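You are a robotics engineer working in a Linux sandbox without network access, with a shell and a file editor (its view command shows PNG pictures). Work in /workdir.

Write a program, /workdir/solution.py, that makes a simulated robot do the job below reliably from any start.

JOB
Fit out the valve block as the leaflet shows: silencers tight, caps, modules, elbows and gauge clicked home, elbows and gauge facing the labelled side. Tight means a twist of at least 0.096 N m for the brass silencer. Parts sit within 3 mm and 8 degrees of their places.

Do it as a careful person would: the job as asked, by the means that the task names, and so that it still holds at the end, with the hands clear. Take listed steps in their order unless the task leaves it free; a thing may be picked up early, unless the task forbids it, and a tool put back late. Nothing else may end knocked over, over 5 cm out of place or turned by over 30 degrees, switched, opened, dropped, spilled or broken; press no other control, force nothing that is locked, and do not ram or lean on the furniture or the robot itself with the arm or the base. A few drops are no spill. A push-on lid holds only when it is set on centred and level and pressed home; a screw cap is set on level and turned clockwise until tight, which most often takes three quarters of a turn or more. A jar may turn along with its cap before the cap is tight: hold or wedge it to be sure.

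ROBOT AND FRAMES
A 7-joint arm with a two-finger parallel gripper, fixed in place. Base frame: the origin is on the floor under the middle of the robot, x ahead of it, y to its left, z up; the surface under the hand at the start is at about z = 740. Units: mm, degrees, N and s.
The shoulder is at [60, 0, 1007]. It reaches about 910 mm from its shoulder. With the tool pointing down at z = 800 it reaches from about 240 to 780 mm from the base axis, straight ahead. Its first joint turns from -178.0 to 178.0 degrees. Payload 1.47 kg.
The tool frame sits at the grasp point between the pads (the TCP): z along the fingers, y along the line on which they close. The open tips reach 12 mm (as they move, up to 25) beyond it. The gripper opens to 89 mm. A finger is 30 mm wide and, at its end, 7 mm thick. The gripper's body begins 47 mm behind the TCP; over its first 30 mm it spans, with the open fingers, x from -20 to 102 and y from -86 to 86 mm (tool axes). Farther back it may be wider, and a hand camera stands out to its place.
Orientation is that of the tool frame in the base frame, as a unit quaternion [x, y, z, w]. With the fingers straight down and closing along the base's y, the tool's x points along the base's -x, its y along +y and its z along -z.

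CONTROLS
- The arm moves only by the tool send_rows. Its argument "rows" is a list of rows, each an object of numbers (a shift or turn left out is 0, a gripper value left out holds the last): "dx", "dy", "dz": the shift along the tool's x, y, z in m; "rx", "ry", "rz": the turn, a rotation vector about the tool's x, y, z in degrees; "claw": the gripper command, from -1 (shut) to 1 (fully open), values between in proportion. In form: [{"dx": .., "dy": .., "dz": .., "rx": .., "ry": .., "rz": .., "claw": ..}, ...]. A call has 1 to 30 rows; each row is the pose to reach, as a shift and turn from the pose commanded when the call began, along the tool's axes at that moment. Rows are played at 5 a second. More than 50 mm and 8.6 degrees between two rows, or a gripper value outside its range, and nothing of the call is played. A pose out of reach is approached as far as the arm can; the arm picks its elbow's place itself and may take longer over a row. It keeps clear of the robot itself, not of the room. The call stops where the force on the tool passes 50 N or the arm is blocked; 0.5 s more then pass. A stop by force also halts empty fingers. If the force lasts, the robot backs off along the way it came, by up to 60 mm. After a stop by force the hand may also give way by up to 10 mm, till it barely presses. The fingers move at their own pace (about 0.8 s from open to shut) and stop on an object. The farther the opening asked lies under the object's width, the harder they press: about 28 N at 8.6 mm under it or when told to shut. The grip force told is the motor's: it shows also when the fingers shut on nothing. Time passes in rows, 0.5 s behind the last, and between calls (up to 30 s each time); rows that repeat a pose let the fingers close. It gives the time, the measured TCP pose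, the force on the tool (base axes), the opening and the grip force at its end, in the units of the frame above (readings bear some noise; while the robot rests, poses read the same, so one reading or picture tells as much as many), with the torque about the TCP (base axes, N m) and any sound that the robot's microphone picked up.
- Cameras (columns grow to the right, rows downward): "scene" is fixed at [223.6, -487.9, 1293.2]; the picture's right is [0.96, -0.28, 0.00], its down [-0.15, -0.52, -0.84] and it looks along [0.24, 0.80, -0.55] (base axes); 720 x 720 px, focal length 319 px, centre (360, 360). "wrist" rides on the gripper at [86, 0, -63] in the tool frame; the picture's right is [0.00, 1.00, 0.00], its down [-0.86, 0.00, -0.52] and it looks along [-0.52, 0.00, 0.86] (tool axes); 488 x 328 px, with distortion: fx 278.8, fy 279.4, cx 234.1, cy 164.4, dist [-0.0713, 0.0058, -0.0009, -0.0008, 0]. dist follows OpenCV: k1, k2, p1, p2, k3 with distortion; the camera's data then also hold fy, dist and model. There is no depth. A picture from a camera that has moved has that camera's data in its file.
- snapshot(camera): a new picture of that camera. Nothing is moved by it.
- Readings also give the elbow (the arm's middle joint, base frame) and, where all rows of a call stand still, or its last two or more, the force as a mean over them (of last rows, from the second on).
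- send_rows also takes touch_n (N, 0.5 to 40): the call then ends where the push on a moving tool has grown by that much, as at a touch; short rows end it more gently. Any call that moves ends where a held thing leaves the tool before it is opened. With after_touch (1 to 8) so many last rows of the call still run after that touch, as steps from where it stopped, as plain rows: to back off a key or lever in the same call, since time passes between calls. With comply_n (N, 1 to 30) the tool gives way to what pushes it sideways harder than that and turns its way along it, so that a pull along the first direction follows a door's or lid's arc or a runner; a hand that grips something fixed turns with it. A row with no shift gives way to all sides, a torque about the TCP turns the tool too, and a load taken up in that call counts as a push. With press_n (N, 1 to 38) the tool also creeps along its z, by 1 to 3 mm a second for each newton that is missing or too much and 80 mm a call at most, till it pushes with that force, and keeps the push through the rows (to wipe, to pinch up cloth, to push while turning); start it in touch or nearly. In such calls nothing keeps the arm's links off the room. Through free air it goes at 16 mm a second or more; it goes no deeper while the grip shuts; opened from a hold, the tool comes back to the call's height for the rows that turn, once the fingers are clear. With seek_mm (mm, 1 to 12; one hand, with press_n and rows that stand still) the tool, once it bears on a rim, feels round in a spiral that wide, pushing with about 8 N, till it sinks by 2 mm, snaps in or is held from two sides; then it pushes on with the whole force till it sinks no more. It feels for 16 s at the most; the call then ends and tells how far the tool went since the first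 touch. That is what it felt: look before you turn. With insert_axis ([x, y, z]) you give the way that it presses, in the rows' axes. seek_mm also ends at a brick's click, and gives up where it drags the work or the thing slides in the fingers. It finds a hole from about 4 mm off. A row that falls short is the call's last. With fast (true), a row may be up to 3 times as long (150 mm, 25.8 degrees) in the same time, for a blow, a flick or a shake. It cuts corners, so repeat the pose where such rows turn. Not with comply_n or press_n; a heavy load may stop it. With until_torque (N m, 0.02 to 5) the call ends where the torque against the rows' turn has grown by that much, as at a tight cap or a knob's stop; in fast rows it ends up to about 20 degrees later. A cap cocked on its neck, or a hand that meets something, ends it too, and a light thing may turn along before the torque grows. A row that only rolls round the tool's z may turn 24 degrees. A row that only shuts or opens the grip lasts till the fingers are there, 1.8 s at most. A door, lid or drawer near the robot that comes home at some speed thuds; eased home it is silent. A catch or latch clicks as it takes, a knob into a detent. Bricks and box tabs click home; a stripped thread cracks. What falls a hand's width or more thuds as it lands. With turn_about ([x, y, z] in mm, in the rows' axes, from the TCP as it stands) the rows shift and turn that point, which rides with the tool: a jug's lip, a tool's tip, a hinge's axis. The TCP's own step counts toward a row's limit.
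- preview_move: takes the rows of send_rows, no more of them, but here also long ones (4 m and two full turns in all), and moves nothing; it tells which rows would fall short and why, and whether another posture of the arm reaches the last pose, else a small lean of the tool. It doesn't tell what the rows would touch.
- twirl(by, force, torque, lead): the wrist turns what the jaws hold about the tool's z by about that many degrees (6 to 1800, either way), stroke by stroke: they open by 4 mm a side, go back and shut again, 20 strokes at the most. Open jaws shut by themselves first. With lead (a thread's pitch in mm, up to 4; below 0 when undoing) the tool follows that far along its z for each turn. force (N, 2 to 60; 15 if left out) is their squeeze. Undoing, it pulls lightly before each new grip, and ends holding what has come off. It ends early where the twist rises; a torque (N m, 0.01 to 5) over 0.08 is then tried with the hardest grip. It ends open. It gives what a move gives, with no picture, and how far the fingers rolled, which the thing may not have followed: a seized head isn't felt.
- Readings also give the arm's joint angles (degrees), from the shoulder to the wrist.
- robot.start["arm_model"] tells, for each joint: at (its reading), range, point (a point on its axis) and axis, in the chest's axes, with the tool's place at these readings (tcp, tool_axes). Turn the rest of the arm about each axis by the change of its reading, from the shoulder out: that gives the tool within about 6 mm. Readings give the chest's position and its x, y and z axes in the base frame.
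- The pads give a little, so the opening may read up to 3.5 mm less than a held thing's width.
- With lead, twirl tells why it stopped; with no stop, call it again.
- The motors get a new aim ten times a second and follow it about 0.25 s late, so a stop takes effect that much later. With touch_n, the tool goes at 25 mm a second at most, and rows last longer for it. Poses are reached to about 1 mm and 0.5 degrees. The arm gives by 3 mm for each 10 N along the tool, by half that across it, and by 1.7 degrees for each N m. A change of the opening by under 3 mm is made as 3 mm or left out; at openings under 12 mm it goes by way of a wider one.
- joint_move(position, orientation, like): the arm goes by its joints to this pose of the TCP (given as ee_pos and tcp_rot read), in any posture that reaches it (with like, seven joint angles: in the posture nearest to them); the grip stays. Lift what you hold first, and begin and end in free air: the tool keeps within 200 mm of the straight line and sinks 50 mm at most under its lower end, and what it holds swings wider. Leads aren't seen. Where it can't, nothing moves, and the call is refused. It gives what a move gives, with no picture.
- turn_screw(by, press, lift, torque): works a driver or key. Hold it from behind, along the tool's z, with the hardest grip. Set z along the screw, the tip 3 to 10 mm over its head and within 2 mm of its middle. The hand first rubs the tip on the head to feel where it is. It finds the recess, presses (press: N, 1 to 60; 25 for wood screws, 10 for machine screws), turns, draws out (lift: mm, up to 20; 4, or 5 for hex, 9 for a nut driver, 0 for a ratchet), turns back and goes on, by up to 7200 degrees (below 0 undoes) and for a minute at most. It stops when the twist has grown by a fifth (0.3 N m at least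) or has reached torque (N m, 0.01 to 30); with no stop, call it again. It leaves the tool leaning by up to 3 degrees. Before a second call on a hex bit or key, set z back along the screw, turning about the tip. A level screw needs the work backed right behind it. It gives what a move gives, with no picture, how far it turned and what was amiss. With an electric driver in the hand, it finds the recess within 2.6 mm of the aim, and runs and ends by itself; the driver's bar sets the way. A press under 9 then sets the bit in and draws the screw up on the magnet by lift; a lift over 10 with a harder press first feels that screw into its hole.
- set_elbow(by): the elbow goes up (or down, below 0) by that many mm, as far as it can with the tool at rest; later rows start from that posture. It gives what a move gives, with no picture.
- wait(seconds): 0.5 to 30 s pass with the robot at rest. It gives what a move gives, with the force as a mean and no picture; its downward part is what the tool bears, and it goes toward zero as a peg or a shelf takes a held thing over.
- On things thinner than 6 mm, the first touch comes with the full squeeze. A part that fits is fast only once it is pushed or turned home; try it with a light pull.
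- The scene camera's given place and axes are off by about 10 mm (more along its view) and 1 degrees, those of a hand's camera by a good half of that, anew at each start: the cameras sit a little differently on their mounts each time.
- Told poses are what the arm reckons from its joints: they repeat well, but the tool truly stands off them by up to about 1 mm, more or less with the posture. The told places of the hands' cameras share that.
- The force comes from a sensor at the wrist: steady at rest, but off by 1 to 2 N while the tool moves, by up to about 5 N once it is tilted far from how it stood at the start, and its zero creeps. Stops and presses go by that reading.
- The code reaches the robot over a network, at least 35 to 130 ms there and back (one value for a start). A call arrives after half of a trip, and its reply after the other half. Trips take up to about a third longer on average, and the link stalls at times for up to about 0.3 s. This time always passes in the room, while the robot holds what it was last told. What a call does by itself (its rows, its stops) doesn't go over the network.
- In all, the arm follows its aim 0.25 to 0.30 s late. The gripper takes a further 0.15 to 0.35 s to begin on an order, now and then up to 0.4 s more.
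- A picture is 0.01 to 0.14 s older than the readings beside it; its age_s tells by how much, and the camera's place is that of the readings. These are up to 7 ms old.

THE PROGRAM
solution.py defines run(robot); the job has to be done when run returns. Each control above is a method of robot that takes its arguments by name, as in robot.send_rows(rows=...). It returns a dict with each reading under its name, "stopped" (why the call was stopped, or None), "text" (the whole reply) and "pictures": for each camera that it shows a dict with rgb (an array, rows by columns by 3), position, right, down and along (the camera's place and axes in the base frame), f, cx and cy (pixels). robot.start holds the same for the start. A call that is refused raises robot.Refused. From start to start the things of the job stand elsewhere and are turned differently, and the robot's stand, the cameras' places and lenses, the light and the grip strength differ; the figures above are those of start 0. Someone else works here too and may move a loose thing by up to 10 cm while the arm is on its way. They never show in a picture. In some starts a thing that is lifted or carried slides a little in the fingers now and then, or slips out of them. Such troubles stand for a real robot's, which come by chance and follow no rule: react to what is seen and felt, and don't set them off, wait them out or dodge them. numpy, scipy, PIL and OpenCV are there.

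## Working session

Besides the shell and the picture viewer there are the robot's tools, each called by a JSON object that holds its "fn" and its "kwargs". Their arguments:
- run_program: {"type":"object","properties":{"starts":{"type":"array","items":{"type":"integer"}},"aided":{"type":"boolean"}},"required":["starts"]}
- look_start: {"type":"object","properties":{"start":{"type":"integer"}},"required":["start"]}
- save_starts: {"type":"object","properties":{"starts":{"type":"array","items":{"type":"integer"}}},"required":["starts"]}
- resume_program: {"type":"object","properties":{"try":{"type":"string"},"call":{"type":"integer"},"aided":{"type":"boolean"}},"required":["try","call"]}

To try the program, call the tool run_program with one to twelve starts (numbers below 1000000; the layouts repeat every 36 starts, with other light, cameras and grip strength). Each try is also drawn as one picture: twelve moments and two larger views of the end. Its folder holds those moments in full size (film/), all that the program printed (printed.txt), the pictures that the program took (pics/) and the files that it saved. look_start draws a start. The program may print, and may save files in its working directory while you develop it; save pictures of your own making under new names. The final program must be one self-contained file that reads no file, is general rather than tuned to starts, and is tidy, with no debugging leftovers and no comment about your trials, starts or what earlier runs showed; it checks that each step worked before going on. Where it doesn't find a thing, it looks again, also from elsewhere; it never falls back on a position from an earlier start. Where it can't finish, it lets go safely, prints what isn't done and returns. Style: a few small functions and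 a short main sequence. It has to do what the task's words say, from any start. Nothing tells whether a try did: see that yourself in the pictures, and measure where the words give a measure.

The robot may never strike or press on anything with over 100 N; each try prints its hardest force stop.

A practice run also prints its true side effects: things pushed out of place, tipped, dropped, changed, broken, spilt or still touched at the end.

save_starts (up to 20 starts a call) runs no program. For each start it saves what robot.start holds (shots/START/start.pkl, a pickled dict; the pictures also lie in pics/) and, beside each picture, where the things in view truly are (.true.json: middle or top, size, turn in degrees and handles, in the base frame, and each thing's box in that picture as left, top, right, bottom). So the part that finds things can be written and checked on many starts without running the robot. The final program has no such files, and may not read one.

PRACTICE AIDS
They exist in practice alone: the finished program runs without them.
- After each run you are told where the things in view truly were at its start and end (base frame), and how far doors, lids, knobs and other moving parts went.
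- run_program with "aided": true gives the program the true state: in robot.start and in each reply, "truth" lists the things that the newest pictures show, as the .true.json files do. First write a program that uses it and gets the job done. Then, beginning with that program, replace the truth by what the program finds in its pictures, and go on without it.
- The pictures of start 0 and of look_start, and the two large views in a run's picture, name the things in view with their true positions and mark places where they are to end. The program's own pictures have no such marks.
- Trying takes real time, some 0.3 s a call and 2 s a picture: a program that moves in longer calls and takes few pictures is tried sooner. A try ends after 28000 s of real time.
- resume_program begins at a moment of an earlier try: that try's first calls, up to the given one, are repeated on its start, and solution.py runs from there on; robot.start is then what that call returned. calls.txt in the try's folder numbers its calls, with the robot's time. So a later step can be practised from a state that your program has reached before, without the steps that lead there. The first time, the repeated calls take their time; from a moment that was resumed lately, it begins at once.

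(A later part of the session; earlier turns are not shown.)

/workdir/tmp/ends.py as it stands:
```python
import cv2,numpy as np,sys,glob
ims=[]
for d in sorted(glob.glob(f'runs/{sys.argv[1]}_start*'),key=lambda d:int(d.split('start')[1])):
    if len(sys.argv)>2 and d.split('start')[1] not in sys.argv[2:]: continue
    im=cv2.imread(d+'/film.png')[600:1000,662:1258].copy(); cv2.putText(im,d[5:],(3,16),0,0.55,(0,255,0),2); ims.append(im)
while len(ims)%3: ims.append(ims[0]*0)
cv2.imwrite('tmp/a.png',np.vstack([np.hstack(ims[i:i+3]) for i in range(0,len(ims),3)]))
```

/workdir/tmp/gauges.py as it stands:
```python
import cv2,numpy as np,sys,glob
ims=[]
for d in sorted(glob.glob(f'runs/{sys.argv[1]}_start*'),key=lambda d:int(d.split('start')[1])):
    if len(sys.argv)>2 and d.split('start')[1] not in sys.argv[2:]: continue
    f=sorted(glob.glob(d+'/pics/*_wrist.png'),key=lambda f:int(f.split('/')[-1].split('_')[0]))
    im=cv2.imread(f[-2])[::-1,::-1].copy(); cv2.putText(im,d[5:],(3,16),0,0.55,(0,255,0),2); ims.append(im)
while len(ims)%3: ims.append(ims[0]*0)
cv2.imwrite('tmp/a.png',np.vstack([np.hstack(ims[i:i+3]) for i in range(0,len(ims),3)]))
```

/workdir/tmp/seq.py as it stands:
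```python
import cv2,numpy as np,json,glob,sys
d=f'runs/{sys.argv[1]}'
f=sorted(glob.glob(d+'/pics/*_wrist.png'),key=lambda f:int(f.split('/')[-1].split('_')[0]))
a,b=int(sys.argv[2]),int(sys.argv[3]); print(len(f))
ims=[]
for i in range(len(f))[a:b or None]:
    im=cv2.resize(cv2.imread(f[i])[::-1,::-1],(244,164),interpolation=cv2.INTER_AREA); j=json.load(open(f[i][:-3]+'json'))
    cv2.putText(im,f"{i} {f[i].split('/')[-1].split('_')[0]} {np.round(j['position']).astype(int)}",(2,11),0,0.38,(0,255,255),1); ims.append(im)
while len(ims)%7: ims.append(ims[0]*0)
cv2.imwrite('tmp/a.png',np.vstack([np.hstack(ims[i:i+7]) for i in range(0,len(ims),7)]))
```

{"fn": "run_program", "kwargs": {"starts": [143,96,94,54,55,59,61,63,65,66,67,68]}}

```text
start 143: the program ran to its end; ended at 3085 s after 1813 calls; force stops 0; side effects: none; picture: runs/026_start143/film.png
truly, at the start (base frame, mm): valve coil middle [303.0, 679.0, 757.0], turned -86.0 degrees; valve coil middle [346.0, 571.0, 757.0], turned -126.0 degrees; valve coil middle [290.0, 271.0, 757.0], turned 73.0 degrees; valve coil middle [219.0, 566.0, 757.0], turned -130.0 degrees; brass silencer middle [767.0, 244.0, 749.0], turned -47.0 degrees; brass silencer middle [919.0, 113.0, 749.0], turned 27.0 degrees; coil cap middle [283.0, 599.0, 747.0], turned 34.0 degrees; coil cap middle [306.0, 540.0, 747.0], turned -146.0 degrees; coil cap middle [87.0, 591.0, 747.0], turned 172.0 degrees; coil cap middle [409.0, 295.0, 747.0], turned -76.0 degrees; indicator module middle [87.0, 510.0, 750.0], turned -89.0 degrees; indicator module middle [427.0, 217.0, 750.0], turned 124.0 degrees; indicator module middle [571.0, 446.0, 750.0], turned -19.0 degrees; indicator module middle [223.0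, 330.0, 750.0], turned -177.0 degrees; air elbow middle [599.0, 367.0, 747.0], turned -97.0 degrees; air elbow middle [646.0, 14.0, 747.0], turned 138.0 degrees
truly, at the end (base frame, mm): valve coil middle [556.0, 304.0, 793.0], turned -44.0 degrees; valve coil middle [483.0, 378.0, 793.0], turned -45.0 degrees; valve coil middle [446.0, 415.0, 793.0], turned -46.0 degrees; valve coil middle [520.0, 342.0, 793.0], turned -45.0 degrees; brass silencer middle [564.0, 228.0, 787.0], turned -135.0 degrees; brass silencer middle [369.0, 423.0, 787.0], turned -129.0 degrees; coil cap middle [530.0, 352.0, 817.0], turned 76.0 degrees; coil cap middle [494.0, 389.0, 817.0], turned -108.0 degrees; coil cap middle [567.0, 315.0, 817.0], turned -150.0 degrees; coil cap middle [457.0, 426.0, 817.0], turned -20.0 degrees; indicator module middle [545.0, 292.0, 799.0], turned -135.0 degrees; indicator module middle [434.0, 403.0, 799.0], turned 135.0 degrees; indicator module middle [471.0, 366.0, 799.0], turned 135.0 degrees; indicator module middle [508.0, 330.0, 799.0], turned 135.0 degrees; air elbow middle [512.0, 260.0, 782.0], turned -45.0 degrees; air elbow middle [475.0, 297.0, 782.0], turned -45.0 degrees
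Trying again: the arm was stopped on its way: the held thing left the tool; the commanded pose is now the measured one.
Trying again: the elbow has moved.
Trying again: the elbow has moved.
Trying again: the elbow has moved.
Trying again: the elbow has moved.
Trying again: the arm was stopped on its way: the held thing left the tool; the commanded pose is now the measured one.
All parts are fitted.

start 96: the program ran to its end; ended at 2657 s after 1512 calls; force stops 0; side effects: none; picture: runs/026_start96/film.png
truly, at the start (base frame, mm): valve coil middle [398.0, 580.0, 757.0], turned 133.0 degrees; valve coil middle [294.0, 666.0, 757.0], turned -46.0 degrees; valve coil middle [92.0, 606.0, 757.0], turned 97.0 degrees; valve coil middle [384.0, 219.0, 757.0], turned 79.0 degrees; brass silencer middle [883.0, -75.0, 749.0], turned -98.0 degrees; brass silencer middle [755.0, 267.0, 749.0], turned -146.0 degrees; coil cap middle [114.0, 549.0, 747.0], turned 56.0 degrees; coil cap middle [164.0, 460.0, 747.0], turned -74.0 degrees; coil cap middle [218.0, 399.0, 747.0], turned 30.0 degrees; coil cap middle [588.0, 444.0, 747.0], turned -22.0 degrees; indicator module middle [371.0, 304.0, 750.0], turned -156.0 degrees; indicator module middle [273.0, 372.0, 750.0], turned -162.0 degrees; indicator module middle [101.0, 441.0, 750.0], turned -151.0 degrees; indicator module middle [241.0, 477.0, 750.0], turned 133.0 degrees; air elbow middle [860.0, -14.0, 747.0], turned -125.0 degrees; air elbow middle [545.0, 69.0, 747.0], turned -68.0 degrees
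truly, at the end (base frame, mm): valve coil middle [519.0, 343.0, 793.0], turned -45.0 degrees; valve coil middle [555.0, 306.0, 793.0], turned -45.0 degrees; valve coil middle [591.0, 269.0, 793.0], turned -45.0 degrees; valve coil middle [482.0, 380.0, 793.0], turned -45.0 degrees; brass silencer middle [405.0, 387.0, 787.0], turned -135.0 degrees; brass silencer middle [600.0, 192.0, 787.0], turned -152.0 degrees; coil cap middle [603.0, 280.0, 817.0], turned -6.0 degrees; coil cap middle [566.0, 317.0, 817.0], turned 47.0 degrees; coil cap middle [529.0, 353.0, 817.0], turned 149.0 degrees; coil cap middle [492.0, 390.0, 817.0], turned 142.0 degrees; indicator module middle [470.0, 368.0, 799.0], turned 135.0 degrees; indicator module middle [507.0, 331.0, 799.0], turned 45.0 degrees; indicator module middle [579.0, 257.0, 799.0], turned 45.0 degrees; indicator module middle [543.0, 293.0, 799.0], turned 45.0 degrees; air elbow middle [548.0, 225.0, 782.0], turned -44.0 degrees; air elbow middle [474.0, 298.0, 782.0], turned -44.0 degrees
All parts are fitted.

start 94: the program ran to its end; ended at 2741 s after 1567 calls; force stops 0; side effects: none; picture: runs/026_start94/film.png
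truly, at the start (base frame, mm): valve coil middle [311.0, 476.0, 757.0], turned -90.0 degrees; valve coil middle [234.0, 418.0, 757.0], turned -171.0 degrees; valve coil middle [551.0, 521.0, 757.0], turned -67.0 degrees; valve coil middle [299.0, 701.0, 757.0], turned -110.0 degrees; brass silencer middle [510.0, 258.0, 749.0], turned -160.0 degrees; brass silencer middle [739.0, 197.0, 754.0], turned 75.0 degrees; coil cap middle [270.0, 558.0, 747.0], turned -113.0 degrees; coil cap middle [467.0, 554.0, 747.0], turned 92.0 degrees; coil cap middle [326.0, 406.0, 747.0], turned -31.0 degrees; coil cap middle [609.0, 447.0, 747.0], turned 75.0 degrees; indicator module middle [461.0, 239.0, 750.0], turned 122.0 degrees; indicator module middle [206.0, 502.0, 750.0], turned -40.0 degrees; indicator module middle [371.0, 299.0, 750.0], turned -59.0 degrees; indicator module middle [358.0, 627.0, 750.0], turned -179.0 degrees; air elbow middle [617.0, 124.0, 747.0], turned 121.0 degrees; air elbow middle [708.0, 150.0, 748.0], turned -77.0 degrees
truly, at the end (base frame, mm): valve coil middle [589.0, 342.0, 793.0], turned -45.0 degrees; valve coil middle [626.0, 306.0, 793.0], turned -45.0 degrees; valve coil middle [553.0, 379.0, 793.0], turned -45.0 degrees; valve coil middle [663.0, 269.0, 793.0], turned -45.0 degrees; brass silencer middle [670.0, 192.0, 787.0], turned 166.0 degrees; brass silencer middle [475.0, 387.0, 787.0], turned -135.0 degrees; coil cap middle [673.0, 280.0, 817.0], turned -63.0 degrees; coil cap middle [600.0, 353.0, 817.0], turned 138.0 degrees; coil cap middle [636.0, 317.0, 817.0], turned -14.0 degrees; coil cap middle [563.0, 390.0, 817.0], turned 127.0 degrees; indicator module middle [541.0, 367.0, 799.0], turned 135.0 degrees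; indicator module middle [651.0, 257.0, 799.0], turned -45.0 degrees; indicator module middle [577.0, 330.0, 799.0], turned 135.0 degrees; indicator module middle [614.0, 294.0, 799.0], turned 135.0 degrees; air elbow middle [545.0, 298.0, 782.0], turned -45.0 degrees; air elbow middle [508.0, 335.0, 782.0], turned -46.0 degrees
All parts are fitted.

start 54: the program ran to its end; ended at 2436 s after 1442 calls; force stops 0; side effects: none; picture: runs/026_start54/film.png
truly, at the start (base frame, mm): valve coil middle [509.0, 209.0, 757.0], turned -106.0 degrees; valve coil middle [284.0, 214.0, 757.0], turned -78.0 degrees; valve coil middle [556.0, 14.0, 757.0], turned 157.0 degrees; valve coil middle [297.0, -138.0, 757.0], turned -16.0 degrees; brass silencer middle [284.0, -281.0, 749.0], turned 86.0 degrees; brass silencer middle [362.0, -606.0, 749.0], turned -97.0 degrees; coil cap middle [457.0, 144.0, 747.0], turned 17.0 degrees; coil cap middle [446.0, 79.0, 747.0], turned 120.0 degrees; coil cap middle [346.0, -93.0, 747.0], turned -104.0 degrees; coil cap middle [535.0, -156.0, 747.0], turned 179.0 degrees; indicator module middle [410.0, 257.0, 750.0], turned 64.0 degrees; indicator module middle [546.0, 109.0, 750.0], turned -114.0 degrees; indicator module middle [283.0, 298.0, 750.0], turned 102.0 degrees; indicator module middle [258.0, 49.0, 750.0], turned -38.0 degrees; air elbow middle [557.0, -271.0, 747.0], turned -114.0 degrees; air elbow middle [549.0, -385.0, 747.0], turned -172.0 degrees
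truly, at the end (base frame, mm): valve coil middle [459.0, -176.0, 793.0], turned -90.0 degrees; valve coil middle [459.0, -228.0, 793.0], turned -90.0 degrees; valve coil middle [459.0, -124.0, 793.0], turned -89.0 degrees; valve coil middle [459.0, -72.0, 793.0], turned -90.0 degrees; brass silencer middle [410.0, -288.0, 787.0], turned 179.0 degrees; brass silencer middle [410.0, -12.0, 787.0], turned 123.0 degrees; coil cap middle [474.0, -228.0, 817.0], turned 27.0 degrees; coil cap middle [474.0, -176.0, 817.0], turned 111.0 degrees; coil cap middle [474.0, -124.0, 817.0], turned -102.0 degrees; coil cap middle [474.0, -72.0, 817.0], turned 169.0 degrees; indicator module middle [442.0, -176.0, 799.0], turned 0.0 degrees; indicator module middle [442.0, -124.0, 799.0], turned 90.0 degrees; indicator module middle [442.0, -228.0, 799.0], turned 0.0 degrees; indicator module middle [442.0, -72.0, 799.0], turned 0.0 degrees; air elbow middle [396.0, -124.0, 782.0], turned -90.0 degrees; air elbow middle [396.0, -176.0, 782.0], turned -90.0 degrees
All parts are fitted.

start 55: the program ran to its end; ended at 2416 s after 1469 calls; force stops 0; side effects: none; picture: runs/026_start55/film.png
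truly, at the start (base frame, mm): valve coil middle [597.0, 345.0, 757.0], turned 38.0 degrees; valve coil middle [660.0, 241.0, 757.0], turned -100.0 degrees; valve coil middle [406.0, 274.0, 757.0], turned -96.0 degrees; valve coil middle [323.0, 225.0, 757.0], turned 141.0 degrees; brass silencer middle [620.0, -83.0, 749.0], turned -76.0 degrees; brass silencer middle [278.0, -137.0, 749.0], turned -130.0 degrees; coil cap middle [237.0, 18.0, 747.0], turned 23.0 degrees; coil cap middle [329.0, 116.0, 747.0], turned 94.0 degrees; coil cap middle [343.0, 18.0, 747.0], turned 74.0 degrees; coil cap middle [262.0, 130.0, 747.0], turned 13.0 degrees; indicator module middle [534.0, 415.0, 750.0], turned -178.0 degrees; indicator module middle [272.0, -76.0, 750.0], turned 47.0 degrees; indicator module middle [435.0, 334.0, 750.0], turned 84.0 degrees; indicator module middle [439.0, 196.0, 750.0], turned -63.0 degrees; air elbow middle [326.0, -61.0, 747.0], turned 6.0 degrees; air elbow middle [311.0, -205.0, 747.0], turned 158.0 degrees
truly, at the end (base frame, mm): valve coil middle [459.0, -128.0, 793.0], turned -90.0 degrees; valve coil middle [459.0, -76.0, 793.0], turned -90.0 degrees; valve coil middle [459.0, -24.0, 793.0], turned -90.0 degrees; valve coil middle [459.0, 28.0, 793.0], turned -90.0 degrees; brass silencer middle [410.0, -188.0, 787.0], turned 180.0 degrees; brass silencer middle [410.0, 88.0, 787.0], turned -179.0 degrees; coil cap middle [474.0, -76.0, 817.0], turned 25.0 degrees; coil cap middle [474.0, -24.0, 817.0], turned 164.0 degrees; coil cap middle [474.0, 28.0, 817.0], turned 159.0 degrees; coil cap middle [474.0, -128.0, 817.0], turned 20.0 degrees; indicator module middle [442.0, -128.0, 799.0], turned 90.0 degrees; indicator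 module middle [442.0, 28.0, 799.0], turned 0.0 degrees; indicator module middle [442.0, -76.0, 799.0], turned 90.0 degrees; indicator module middle [442.0, -25.0, 799.0], turned -90.0 degrees; air elbow middle [396.0, 28.0, 782.0], turned -89.0 degrees; air elbow middle [396.0, -24.0, 782.0], turned -90.0 degrees
All parts are fitted.

start 59: the program ran to its end; ended at 2513 s after 1526 calls; force stops 0; side effects: none; picture: runs/026_start59/film.png
truly, at the start (base frame, mm): valve coil middle [309.0, 687.0, 757.0], turned 149.0 degrees; valve coil middle [118.0, 627.0, 757.0], turned 72.0 degrees; valve coil middle [190.0, 704.0, 757.0], turned -132.0 degrees; valve coil middle [114.0, 513.0, 757.0], turned 14.0 degrees; brass silencer middle [551.0, -16.0, 749.0], turned 21.0 degrees; brass silencer middle [463.0, 411.0, 749.0], turned -171.0 degrees; coil cap middle [356.0, 582.0, 747.0], turned 124.0 degrees; coil cap middle [5.0, 576.0, 747.0], turned 57.0 degrees; coil cap middle [216.0, 403.0, 747.0], turned 32.0 degrees; coil cap middle [204.0, 267.0, 747.0], turned -108.0 degrees; indicator module middle [101.0, 423.0, 750.0], turned -37.0 degrees; indicator module middle [320.0, 250.0, 750.0], turned -32.0 degrees; indicator module middle [166.0, 548.0, 750.0], turned -127.0 degrees; indicator module middle [358.0, 188.0, 750.0], turned -142.0 degrees; air elbow middle [685.0, 279.0, 747.0], turned 33.0 degrees; air elbow middle [506.0, 444.0, 747.0], turned 63.0 degrees
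truly, at the end (base frame, mm): valve coil middle [412.0, 378.0, 793.0], turned -45.0 degrees; valve coil middle [449.0, 342.0, 793.0], turned -45.0 degrees; valve coil middle [486.0, 305.0, 793.0], turned -45.0 degrees; valve coil middle [376.0, 415.0, 793.0], turned -45.0 degrees; brass silencer middle [298.0, 423.0, 787.0], turned -134.0 degrees; brass silencer middle [494.0, 228.0, 787.0], turned -67.0 degrees; coil cap middle [423.0, 389.0, 817.0], turned 162.0 degrees; coil cap middle [496.0, 315.0, 817.0], turned 77.0 degrees; coil cap middle [460.0, 352.0, 817.0], turned 101.0 degrees; coil cap middle [386.0, 426.0, 817.0], turned -62.0 degrees; indicator module middle [474.0, 293.0, 799.0], turned 45.0 degrees; indicator module middle [364.0, 404.0, 799.0], turned 135.0 degrees; indicator module middle [437.0, 330.0, 799.0], turned 45.0 degrees; indicator module middle [400.0, 366.0, 799.0], turned 135.0 degrees; air elbow middle [405.0, 297.0, 782.0], turned -45.0 degrees; air elbow middle [368.0, 334.0, 782.0], turned -44.0 degrees
Trying again: the arm was stopped on its way: the held thing left the tool; the commanded pose is now the measured one.
All parts are fitted.

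start 61: the program ran to its end; ended at 2415 s after 1472 calls; force stops 0; side effects: none; picture: runs/026_start61/film.png
truly, at the start (base frame, mm): valve coil middle [443.0, 517.0, 757.0], turned -50.0 degrees; valve coil middle [696.0, 293.0, 757.0], turned -62.0 degrees; valve coil middle [454.0, 188.0, 757.0], turned 179.0 degrees; valve coil middle [653.0, 176.0, 757.0], turned 13.0 degrees; brass silencer middle [406.0, 81.0, 749.0], turned -132.0 degrees; brass silencer middle [619.0, -175.0, 749.0], turned 0.0 degrees; coil cap middle [533.0, 344.0, 747.0], turned 120.0 degrees; coil cap middle [674.0, 455.0, 747.0], turned -89.0 degrees; coil cap middle [367.0, 425.0, 747.0], turned -126.0 degrees; coil cap middle [399.0, 193.0, 747.0], turned 113.0 degrees; indicator module middle [426.0, 312.0, 750.0], turned 156.0 degrees; indicator module middle [704.0, 516.0, 750.0], turned -9.0 degrees; indicator module middle [448.0, 392.0, 750.0], turned -45.0 degrees; indicator module middle [343.0, 86.0, 750.0], turned -14.0 degrees; air elbow middle [435.0, -54.0, 747.0], turned 14.0 degrees; air elbow middle [715.0, -120.0, 747.0], turned 10.0 degrees
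truly, at the end (base frame, mm): valve coil middle [559.0, 22.0, 793.0], turned -90.0 degrees; valve coil middle [559.0, 74.0, 793.0], turned -90.0 degrees; valve coil middle [559.0, 178.0, 793.0], turned -90.0 degrees; valve coil middle [559.0, 126.0, 793.0], turned -89.0 degrees; brass silencer middle [510.0, -38.0, 787.0], turned -179.0 degrees; brass silencer middle [510.0, 238.0, 787.0], turned -178.0 degrees; coil cap middle [574.0, 126.0, 817.0], turned 148.0 degrees; coil cap middle [574.0, 74.0, 817.0], turned -96.0 degrees; coil cap middle [574.0, 22.0, 817.0], turned -88.0 degrees; coil cap middle [574.0, 178.0, 817.0], turned 142.0 degrees; indicator module middle [542.0, 177.0, 799.0], turned 90.0 degrees; indicator module middle [542.0, 74.0, 799.0], turned 90.0 degrees; indicator module middle [542.0, 126.0, 799.0], turned 0.0 degrees; indicator module middle [542.0, 22.0, 799.0], turned 0.0 degrees; air elbow middle [496.0, 178.0, 782.0], turned -90.0 degrees; air elbow middle [496.0, 22.0, 782.0], turned -91.0 degrees
All parts are fitted.

start 63: the program ran to its end; ended at 2471 s after 1500 calls; force stops 0; side effects: none; picture: runs/026_start63/film.png
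truly, at the start (base frame, mm): valve coil middle [444.0, 557.0, 757.0], turned 11.0 degrees; valve coil middle [304.0, 686.0, 757.0], turned -117.0 degrees; valve coil middle [68.0, 604.0, 757.0], turned 10.0 degrees; valve coil middle [174.0, 532.0, 757.0], turned 57.0 degrees; brass silencer middle [352.0, 181.0, 749.0], turned 64.0 degrees; brass silencer middle [687.0, 301.0, 749.0], turned -127.0 degrees; coil cap middle [167.0, 450.0, 747.0], turned -76.0 degrees; coil cap middle [243.0, 629.0, 747.0], turned -162.0 degrees; coil cap middle [123.0, 656.0, 747.0], turned 108.0 degrees; coil cap middle [277.0, 257.0, 747.0], turned 2.0 degrees; indicator module middle [378.0, 233.0, 750.0], turned 67.0 degrees; indicator module middle [288.0, 598.0, 750.0], turned 17.0 degrees; indicator module middle [399.0, 288.0, 750.0], turned -53.0 degrees; indicator module middle [498.0, 171.0, 750.0], turned 14.0 degrees; air elbow middle [632.0, -57.0, 747.0], turned 105.0 degrees; air elbow middle [818.0, 33.0, 747.0], turned 59.0 degrees
truly, at the end (base frame, mm): valve coil middle [446.0, 415.0, 793.0], turned -45.0 degrees; valve coil middle [520.0, 341.0, 793.0], turned -45.0 degrees; valve coil middle [557.0, 305.0, 793.0], turned -45.0 degrees; valve coil middle [483.0, 378.0, 793.0], turned -44.0 degrees; brass silencer middle [369.0, 423.0, 787.0], turned -135.0 degrees; coil cap middle [494.0, 389.0, 817.0], turned -31.0 degrees; coil cap middle [530.0, 352.0, 817.0], turned -119.0 degrees; coil cap middle [567.0, 315.0, 817.0], turned 164.0 degrees; coil cap middle [457.0, 426.0, 817.0], turned 40.0 degrees; indicator module middle [508.0, 329.0, 799.0], turned 135.0 degrees; indicator module middle [545.0, 293.0, 799.0], turned 135.0 degrees; indicator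 module middle [471.0, 366.0, 799.0], turned 135.0 degrees; indicator module middle [434.0, 403.0, 799.0], turned 135.0 degrees; air elbow middle [475.0, 297.0, 782.0], turned -45.0 degrees; air elbow middle [512.0, 260.0, 782.0], turned -47.0 degrees; air elbow middle [439.0, 334.0, 782.0], turned -45.0 degrees
All parts are fitted.

start 65: the program ran to its end; ended at 2730 s after 1691 calls; force stops 0; side effects: none; picture: runs/026_start65/film.png
truly, at the start (base frame, mm): valve coil middle [261.0, 626.0, 757.0], turned -114.0 degrees; valve coil middle [253.0, 357.0, 757.0], turned 161.0 degrees; valve coil middle [164.0, 498.0, 757.0], turned -112.0 degrees; valve coil middle [54.0, 455.0, 757.0], turned 28.0 degrees; brass silencer middle [451.0, 34.0, 749.0], turned 89.0 degrees; brass silencer middle [594.0, -35.0, 749.0], turned 128.0 degrees; coil cap middle [81.0, 729.0, 747.0], turned 2.0 degrees; coil cap middle [178.0, 289.0, 747.0], turned 56.0 degrees; coil cap middle [390.0, 224.0, 747.0], turned -171.0 degrees; coil cap middle [161.0, 744.0, 747.0], turned -133.0 degrees; indicator module middle [270.0, 285.0, 750.0], turned -93.0 degrees; indicator module middle [-5.0, 512.0, 750.0], turned -159.0 degrees; indicator module middle [334.0, 131.0, 750.0], turned 17.0 degrees; indicator module middle [209.0, 685.0, 750.0], turned -97.0 degrees; air elbow middle [702.0, -69.0, 747.0], turned 21.0 degrees; air elbow middle [346.0, 189.0, 747.0], turned -151.0 degrees
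truly, at the end (base frame, mm): valve coil middle [449.0, 341.0, 793.0], turned -45.0 degrees; valve coil middle [376.0, 415.0, 793.0], turned -45.0 degrees; valve coil middle [412.0, 378.0, 793.0], turned -45.0 degrees; valve coil middle [486.0, 304.0, 793.0], turned -46.0 degrees; brass silencer middle [494.0, 228.0, 787.0], turned -135.0 degrees; brass silencer middle [298.0, 423.0, 787.0], turned -135.0 degrees; coil cap middle [496.0, 315.0, 817.0], turned 87.0 degrees; coil cap middle [423.0, 389.0, 817.0], turned 102.0 degrees; coil cap middle [386.0, 426.0, 817.0], turned -129.0 degrees; coil cap middle [460.0, 352.0, 817.0], turned -89.0 degrees; indicator module middle [364.0, 403.0, 799.0], turned 135.0 degrees; indicator module middle [437.0, 329.0, 799.0], turned 45.0 degrees; indicator module middle [400.0, 366.0, 799.0], turned 135.0 degrees; indicator module middle [473.0, 293.0, 799.0], turned 45.0 degrees; air elbow middle [405.0, 297.0, 782.0], turned -45.0 degrees; air elbow middle [368.0, 334.0, 782.0], turned -45.0 degrees
Trying again: the coil has moved.
Trying again: the arm was stopped on its way: the held thing left the tool; the commanded pose is now the measured one.
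Trying again: the arm was stopped on its way: the held thing left the tool; the commanded pose is now the measured one.
All parts are fitted.

start 66: the program ran to its end; ended at 2492 s after 1458 calls; force stops 0; side effects: none; picture: runs/026_start66/film.png
truly, at the start (base frame, mm): valve coil middle [213.0, 430.0, 757.0], turned -66.0 degrees; valve coil middle [140.0, 479.0, 757.0], turned -138.0 degrees; valve coil middle [251.0, 281.0, 757.0], turned -110.0 degrees; valve coil middle [75.0, 427.0, 757.0], turned -116.0 degrees; brass silencer middle [361.0, 128.0, 749.0], turned -88.0 degrees; brass silencer middle [783.0, -44.0, 749.0], turned -8.0 degrees; coil cap middle [127.0, 683.0, 747.0], turned -1.0 degrees; coil cap middle [167.0, 649.0, 747.0], turned -28.0 degrees; coil cap middle [412.0, 204.0, 747.0], turned -49.0 degrees; coil cap middle [249.0, 604.0, 747.0], turned -41.0 degrees; indicator module middle [58.0, 527.0, 750.0], turned -142.0 degrees; indicator module middle [398.0, 529.0, 750.0], turned -163.0 degrees; indicator module middle [136.0, 583.0, 750.0], turned -175.0 degrees; indicator module middle [203.0, 594.0, 750.0], turned -52.0 degrees; air elbow middle [553.0, 440.0, 747.0], turned -149.0 degrees; air elbow middle [479.0, 144.0, 747.0], turned 46.0 degrees
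truly, at the end (base frame, mm): valve coil middle [448.0, 343.0, 793.0], turned -45.0 degrees; valve coil middle [484.0, 306.0, 793.0], turned -45.0 degrees; valve coil middle [411.0, 380.0, 793.0], turned -45.0 degrees; valve coil middle [522.0, 269.0, 793.0], turned -45.0 degrees; brass silencer middle [529.0, 192.0, 787.0], turned -135.0 degrees; brass silencer middle [334.0, 387.0, 787.0], turned -135.0 degrees; coil cap middle [532.0, 280.0, 817.0], turned 43.0 degrees; coil cap middle [495.0, 317.0, 817.0], turned 20.0 degrees; coil cap middle [422.0, 390.0, 817.0], turned 9.0 degrees; coil cap middle [458.0, 353.0, 817.0], turned -3.0 degrees; indicator module middle [510.0, 257.0, 799.0], turned 45.0 degrees; indicator module middle [399.0, 368.0, 799.0], turned -45.0 degrees; indicator module middle [472.0, 294.0, 799.0], turned -45.0 degrees; indicator module middle [436.0, 331.0, 799.0], turned 135.0 degrees; air elbow middle [403.0, 298.0, 782.0], turned -44.0 degrees; air elbow middle [367.0, 335.0, 782.0], turned -45.0 degrees
All parts are fitted.

start 67: the program ran to its end; ended at 2504 s after 1461 calls; force stops 0; side effects: none; picture: runs/026_start67/film.png
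truly, at the start (base frame, mm): valve coil middle [547.0, 417.0, 757.0], turned 155.0 degrees; valve coil middle [484.0, 193.0, 757.0], turned -155.0 degrees; valve coil middle [334.0, 332.0, 757.0], turned -94.0 degrees; valve coil middle [623.0, -30.0, 757.0], turned 39.0 degrees; brass silencer middle [327.0, -354.0, 749.0], turned -16.0 degrees; brass silencer middle [378.0, -135.0, 749.0], turned 161.0 degrees; coil cap middle [365.0, 203.0, 747.0], turned -111.0 degrees; coil cap middle [442.0, 129.0, 747.0], turned 47.0 degrees; coil cap middle [309.0, -85.0, 747.0], turned 132.0 degrees; coil cap middle [570.0, 307.0, 747.0], turned 174.0 degrees; indicator module middle [370.0, 1.0, 750.0], turned 79.0 degrees; indicator module middle [597.0, 152.0, 750.0], turned -17.0 degrees; indicator module middle [283.0, 71.0, 750.0], turned 140.0 degrees; indicator module middle [618.0, -95.0, 750.0], turned 104.0 degrees; air elbow middle [357.0, -67.0, 747.0], turned -165.0 degrees; air elbow middle [595.0, -205.0, 747.0], turned -94.0 degrees
truly, at the end (base frame, mm): valve coil middle [509.0, -178.0, 793.0], turned -90.0 degrees; valve coil middle [509.0, -74.0, 793.0], turned -90.0 degrees; valve coil middle [509.0, -126.0, 793.0], turned -90.0 degrees; valve coil middle [509.0, -22.0, 793.0], turned -90.0 degrees; brass silencer middle [460.0, 38.0, 787.0], turned -179.0 degrees; brass silencer middle [460.0, -238.0, 787.0], turned 179.0 degrees; coil cap middle [524.0, -126.0, 817.0], turned -52.0 degrees; coil cap middle [524.0, -22.0, 817.0], turned 122.0 degrees; coil cap middle [524.0, -178.0, 817.0], turned 166.0 degrees; indicator module middle [492.0, -74.0, 799.0], turned 90.0 degrees; indicator module middle [492.0, -178.0, 799.0], turned 90.0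 degrees; indicator module middle [492.0, -126.0, 799.0], turned 0.0 degrees; indicator module middle [492.0, -22.0, 799.0], turned 90.0 degrees; air elbow middle [446.0, -74.0, 782.0], turned -90.0 degrees; air elbow middle [446.0, -22.0, 782.0], turned -90.0 degrees; air elbow middle [446.0, -178.0, 782.0], turned -90.0 degrees
All parts are fitted.

start 68: the program ran to its end; ended at 2902 s after 1716 calls; force stops 0; side effects: none; picture: runs/026_start68/film.png
truly, at the start (base frame, mm): valve coil middle [24.0, 502.0, 757.0], turned -43.0 degrees; valve coil middle [200.0, 387.0, 757.0], turned 33.0 degrees; valve coil middle [263.0, 334.0, 757.0], turned 62.0 degrees; valve coil middle [308.0, 474.0, 757.0], turned 34.0 degrees; brass silencer middle [828.0, 194.0, 749.0], turned -109.0 degrees; brass silencer middle [739.0, 165.0, 749.0], turned 177.0 degrees; coil cap middle [576.0, 384.0, 747.0], turned -59.0 degrees; coil cap middle [417.0, 482.0, 747.0], turned -68.0 degrees; coil cap middle [296.0, 559.0, 747.0], turned -167.0 degrees; indicator module middle [225.0, 435.0, 750.0], turned 119.0 degrees; indicator module middle [152.0, 473.0, 750.0], turned 33.0 degrees; indicator module middle [292.0, 724.0, 750.0], turned 137.0 degrees; indicator module middle [322.0, 204.0, 750.0], turned -23.0 degrees; air elbow middle [463.0, 192.0, 747.0], turned -128.0 degrees; air elbow middle [773.0, -124.0, 747.0], turned -6.0 degrees; air elbow middle [594.0, -46.0, 747.0], turned -178.0 degrees
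truly, at the end (base frame, mm): valve coil middle [556.0, 234.0, 793.0], turned -45.0 degrees; valve coil middle [520.0, 271.0, 793.0], turned -45.0 degrees; valve coil middle [446.0, 344.0, 793.0], turned -45.0 degrees; valve coil middle [483.0, 308.0, 793.0], turned -45.0 degrees; brass silencer middle [564.0, 157.0, 787.0], turned -135.0 degrees; brass silencer middle [369.0, 352.0, 787.0], turned -135.0 degrees; coil cap middle [567.0, 245.0, 817.0], turned -91.0 degrees; coil cap middle [457.0, 355.0, 817.0], turned 18.0 degrees; coil cap middle [494.0, 318.0, 817.0], turned -21.0 degrees; coil cap middle [530.0, 281.0, 817.0], turned -117.0 degrees; indicator module middle [471.0, 296.0, 799.0], turned -45.0 degrees; indicator module middle [508.0, 259.0, 799.0], turned 45.0 degrees; indicator module middle [544.0, 222.0, 799.0], turned 136.0 degrees; indicator module middle [434.0, 332.0, 799.0], turned 135.0 degrees; air elbow middle [402.0, 300.0, 782.0], turned -43.0 degrees; air elbow middle [475.0, 226.0, 782.0], turned -43.0 degrees
Trying again: the arm was stopped on its way: the held thing left the tool; the commanded pose is now the measured one.
All parts are fitted.
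```

```bash
cd /workdir && python tmp/gauges.py 026 && cp tmp/a.png tmp/g026.png && python tmp/ends.py 026 && cp tmp/a.png tmp/e026.png; python tmp/seq.py 026_start143 -77 -14; cp tmp/a.png tmp/s143.png
```

```text
216
```

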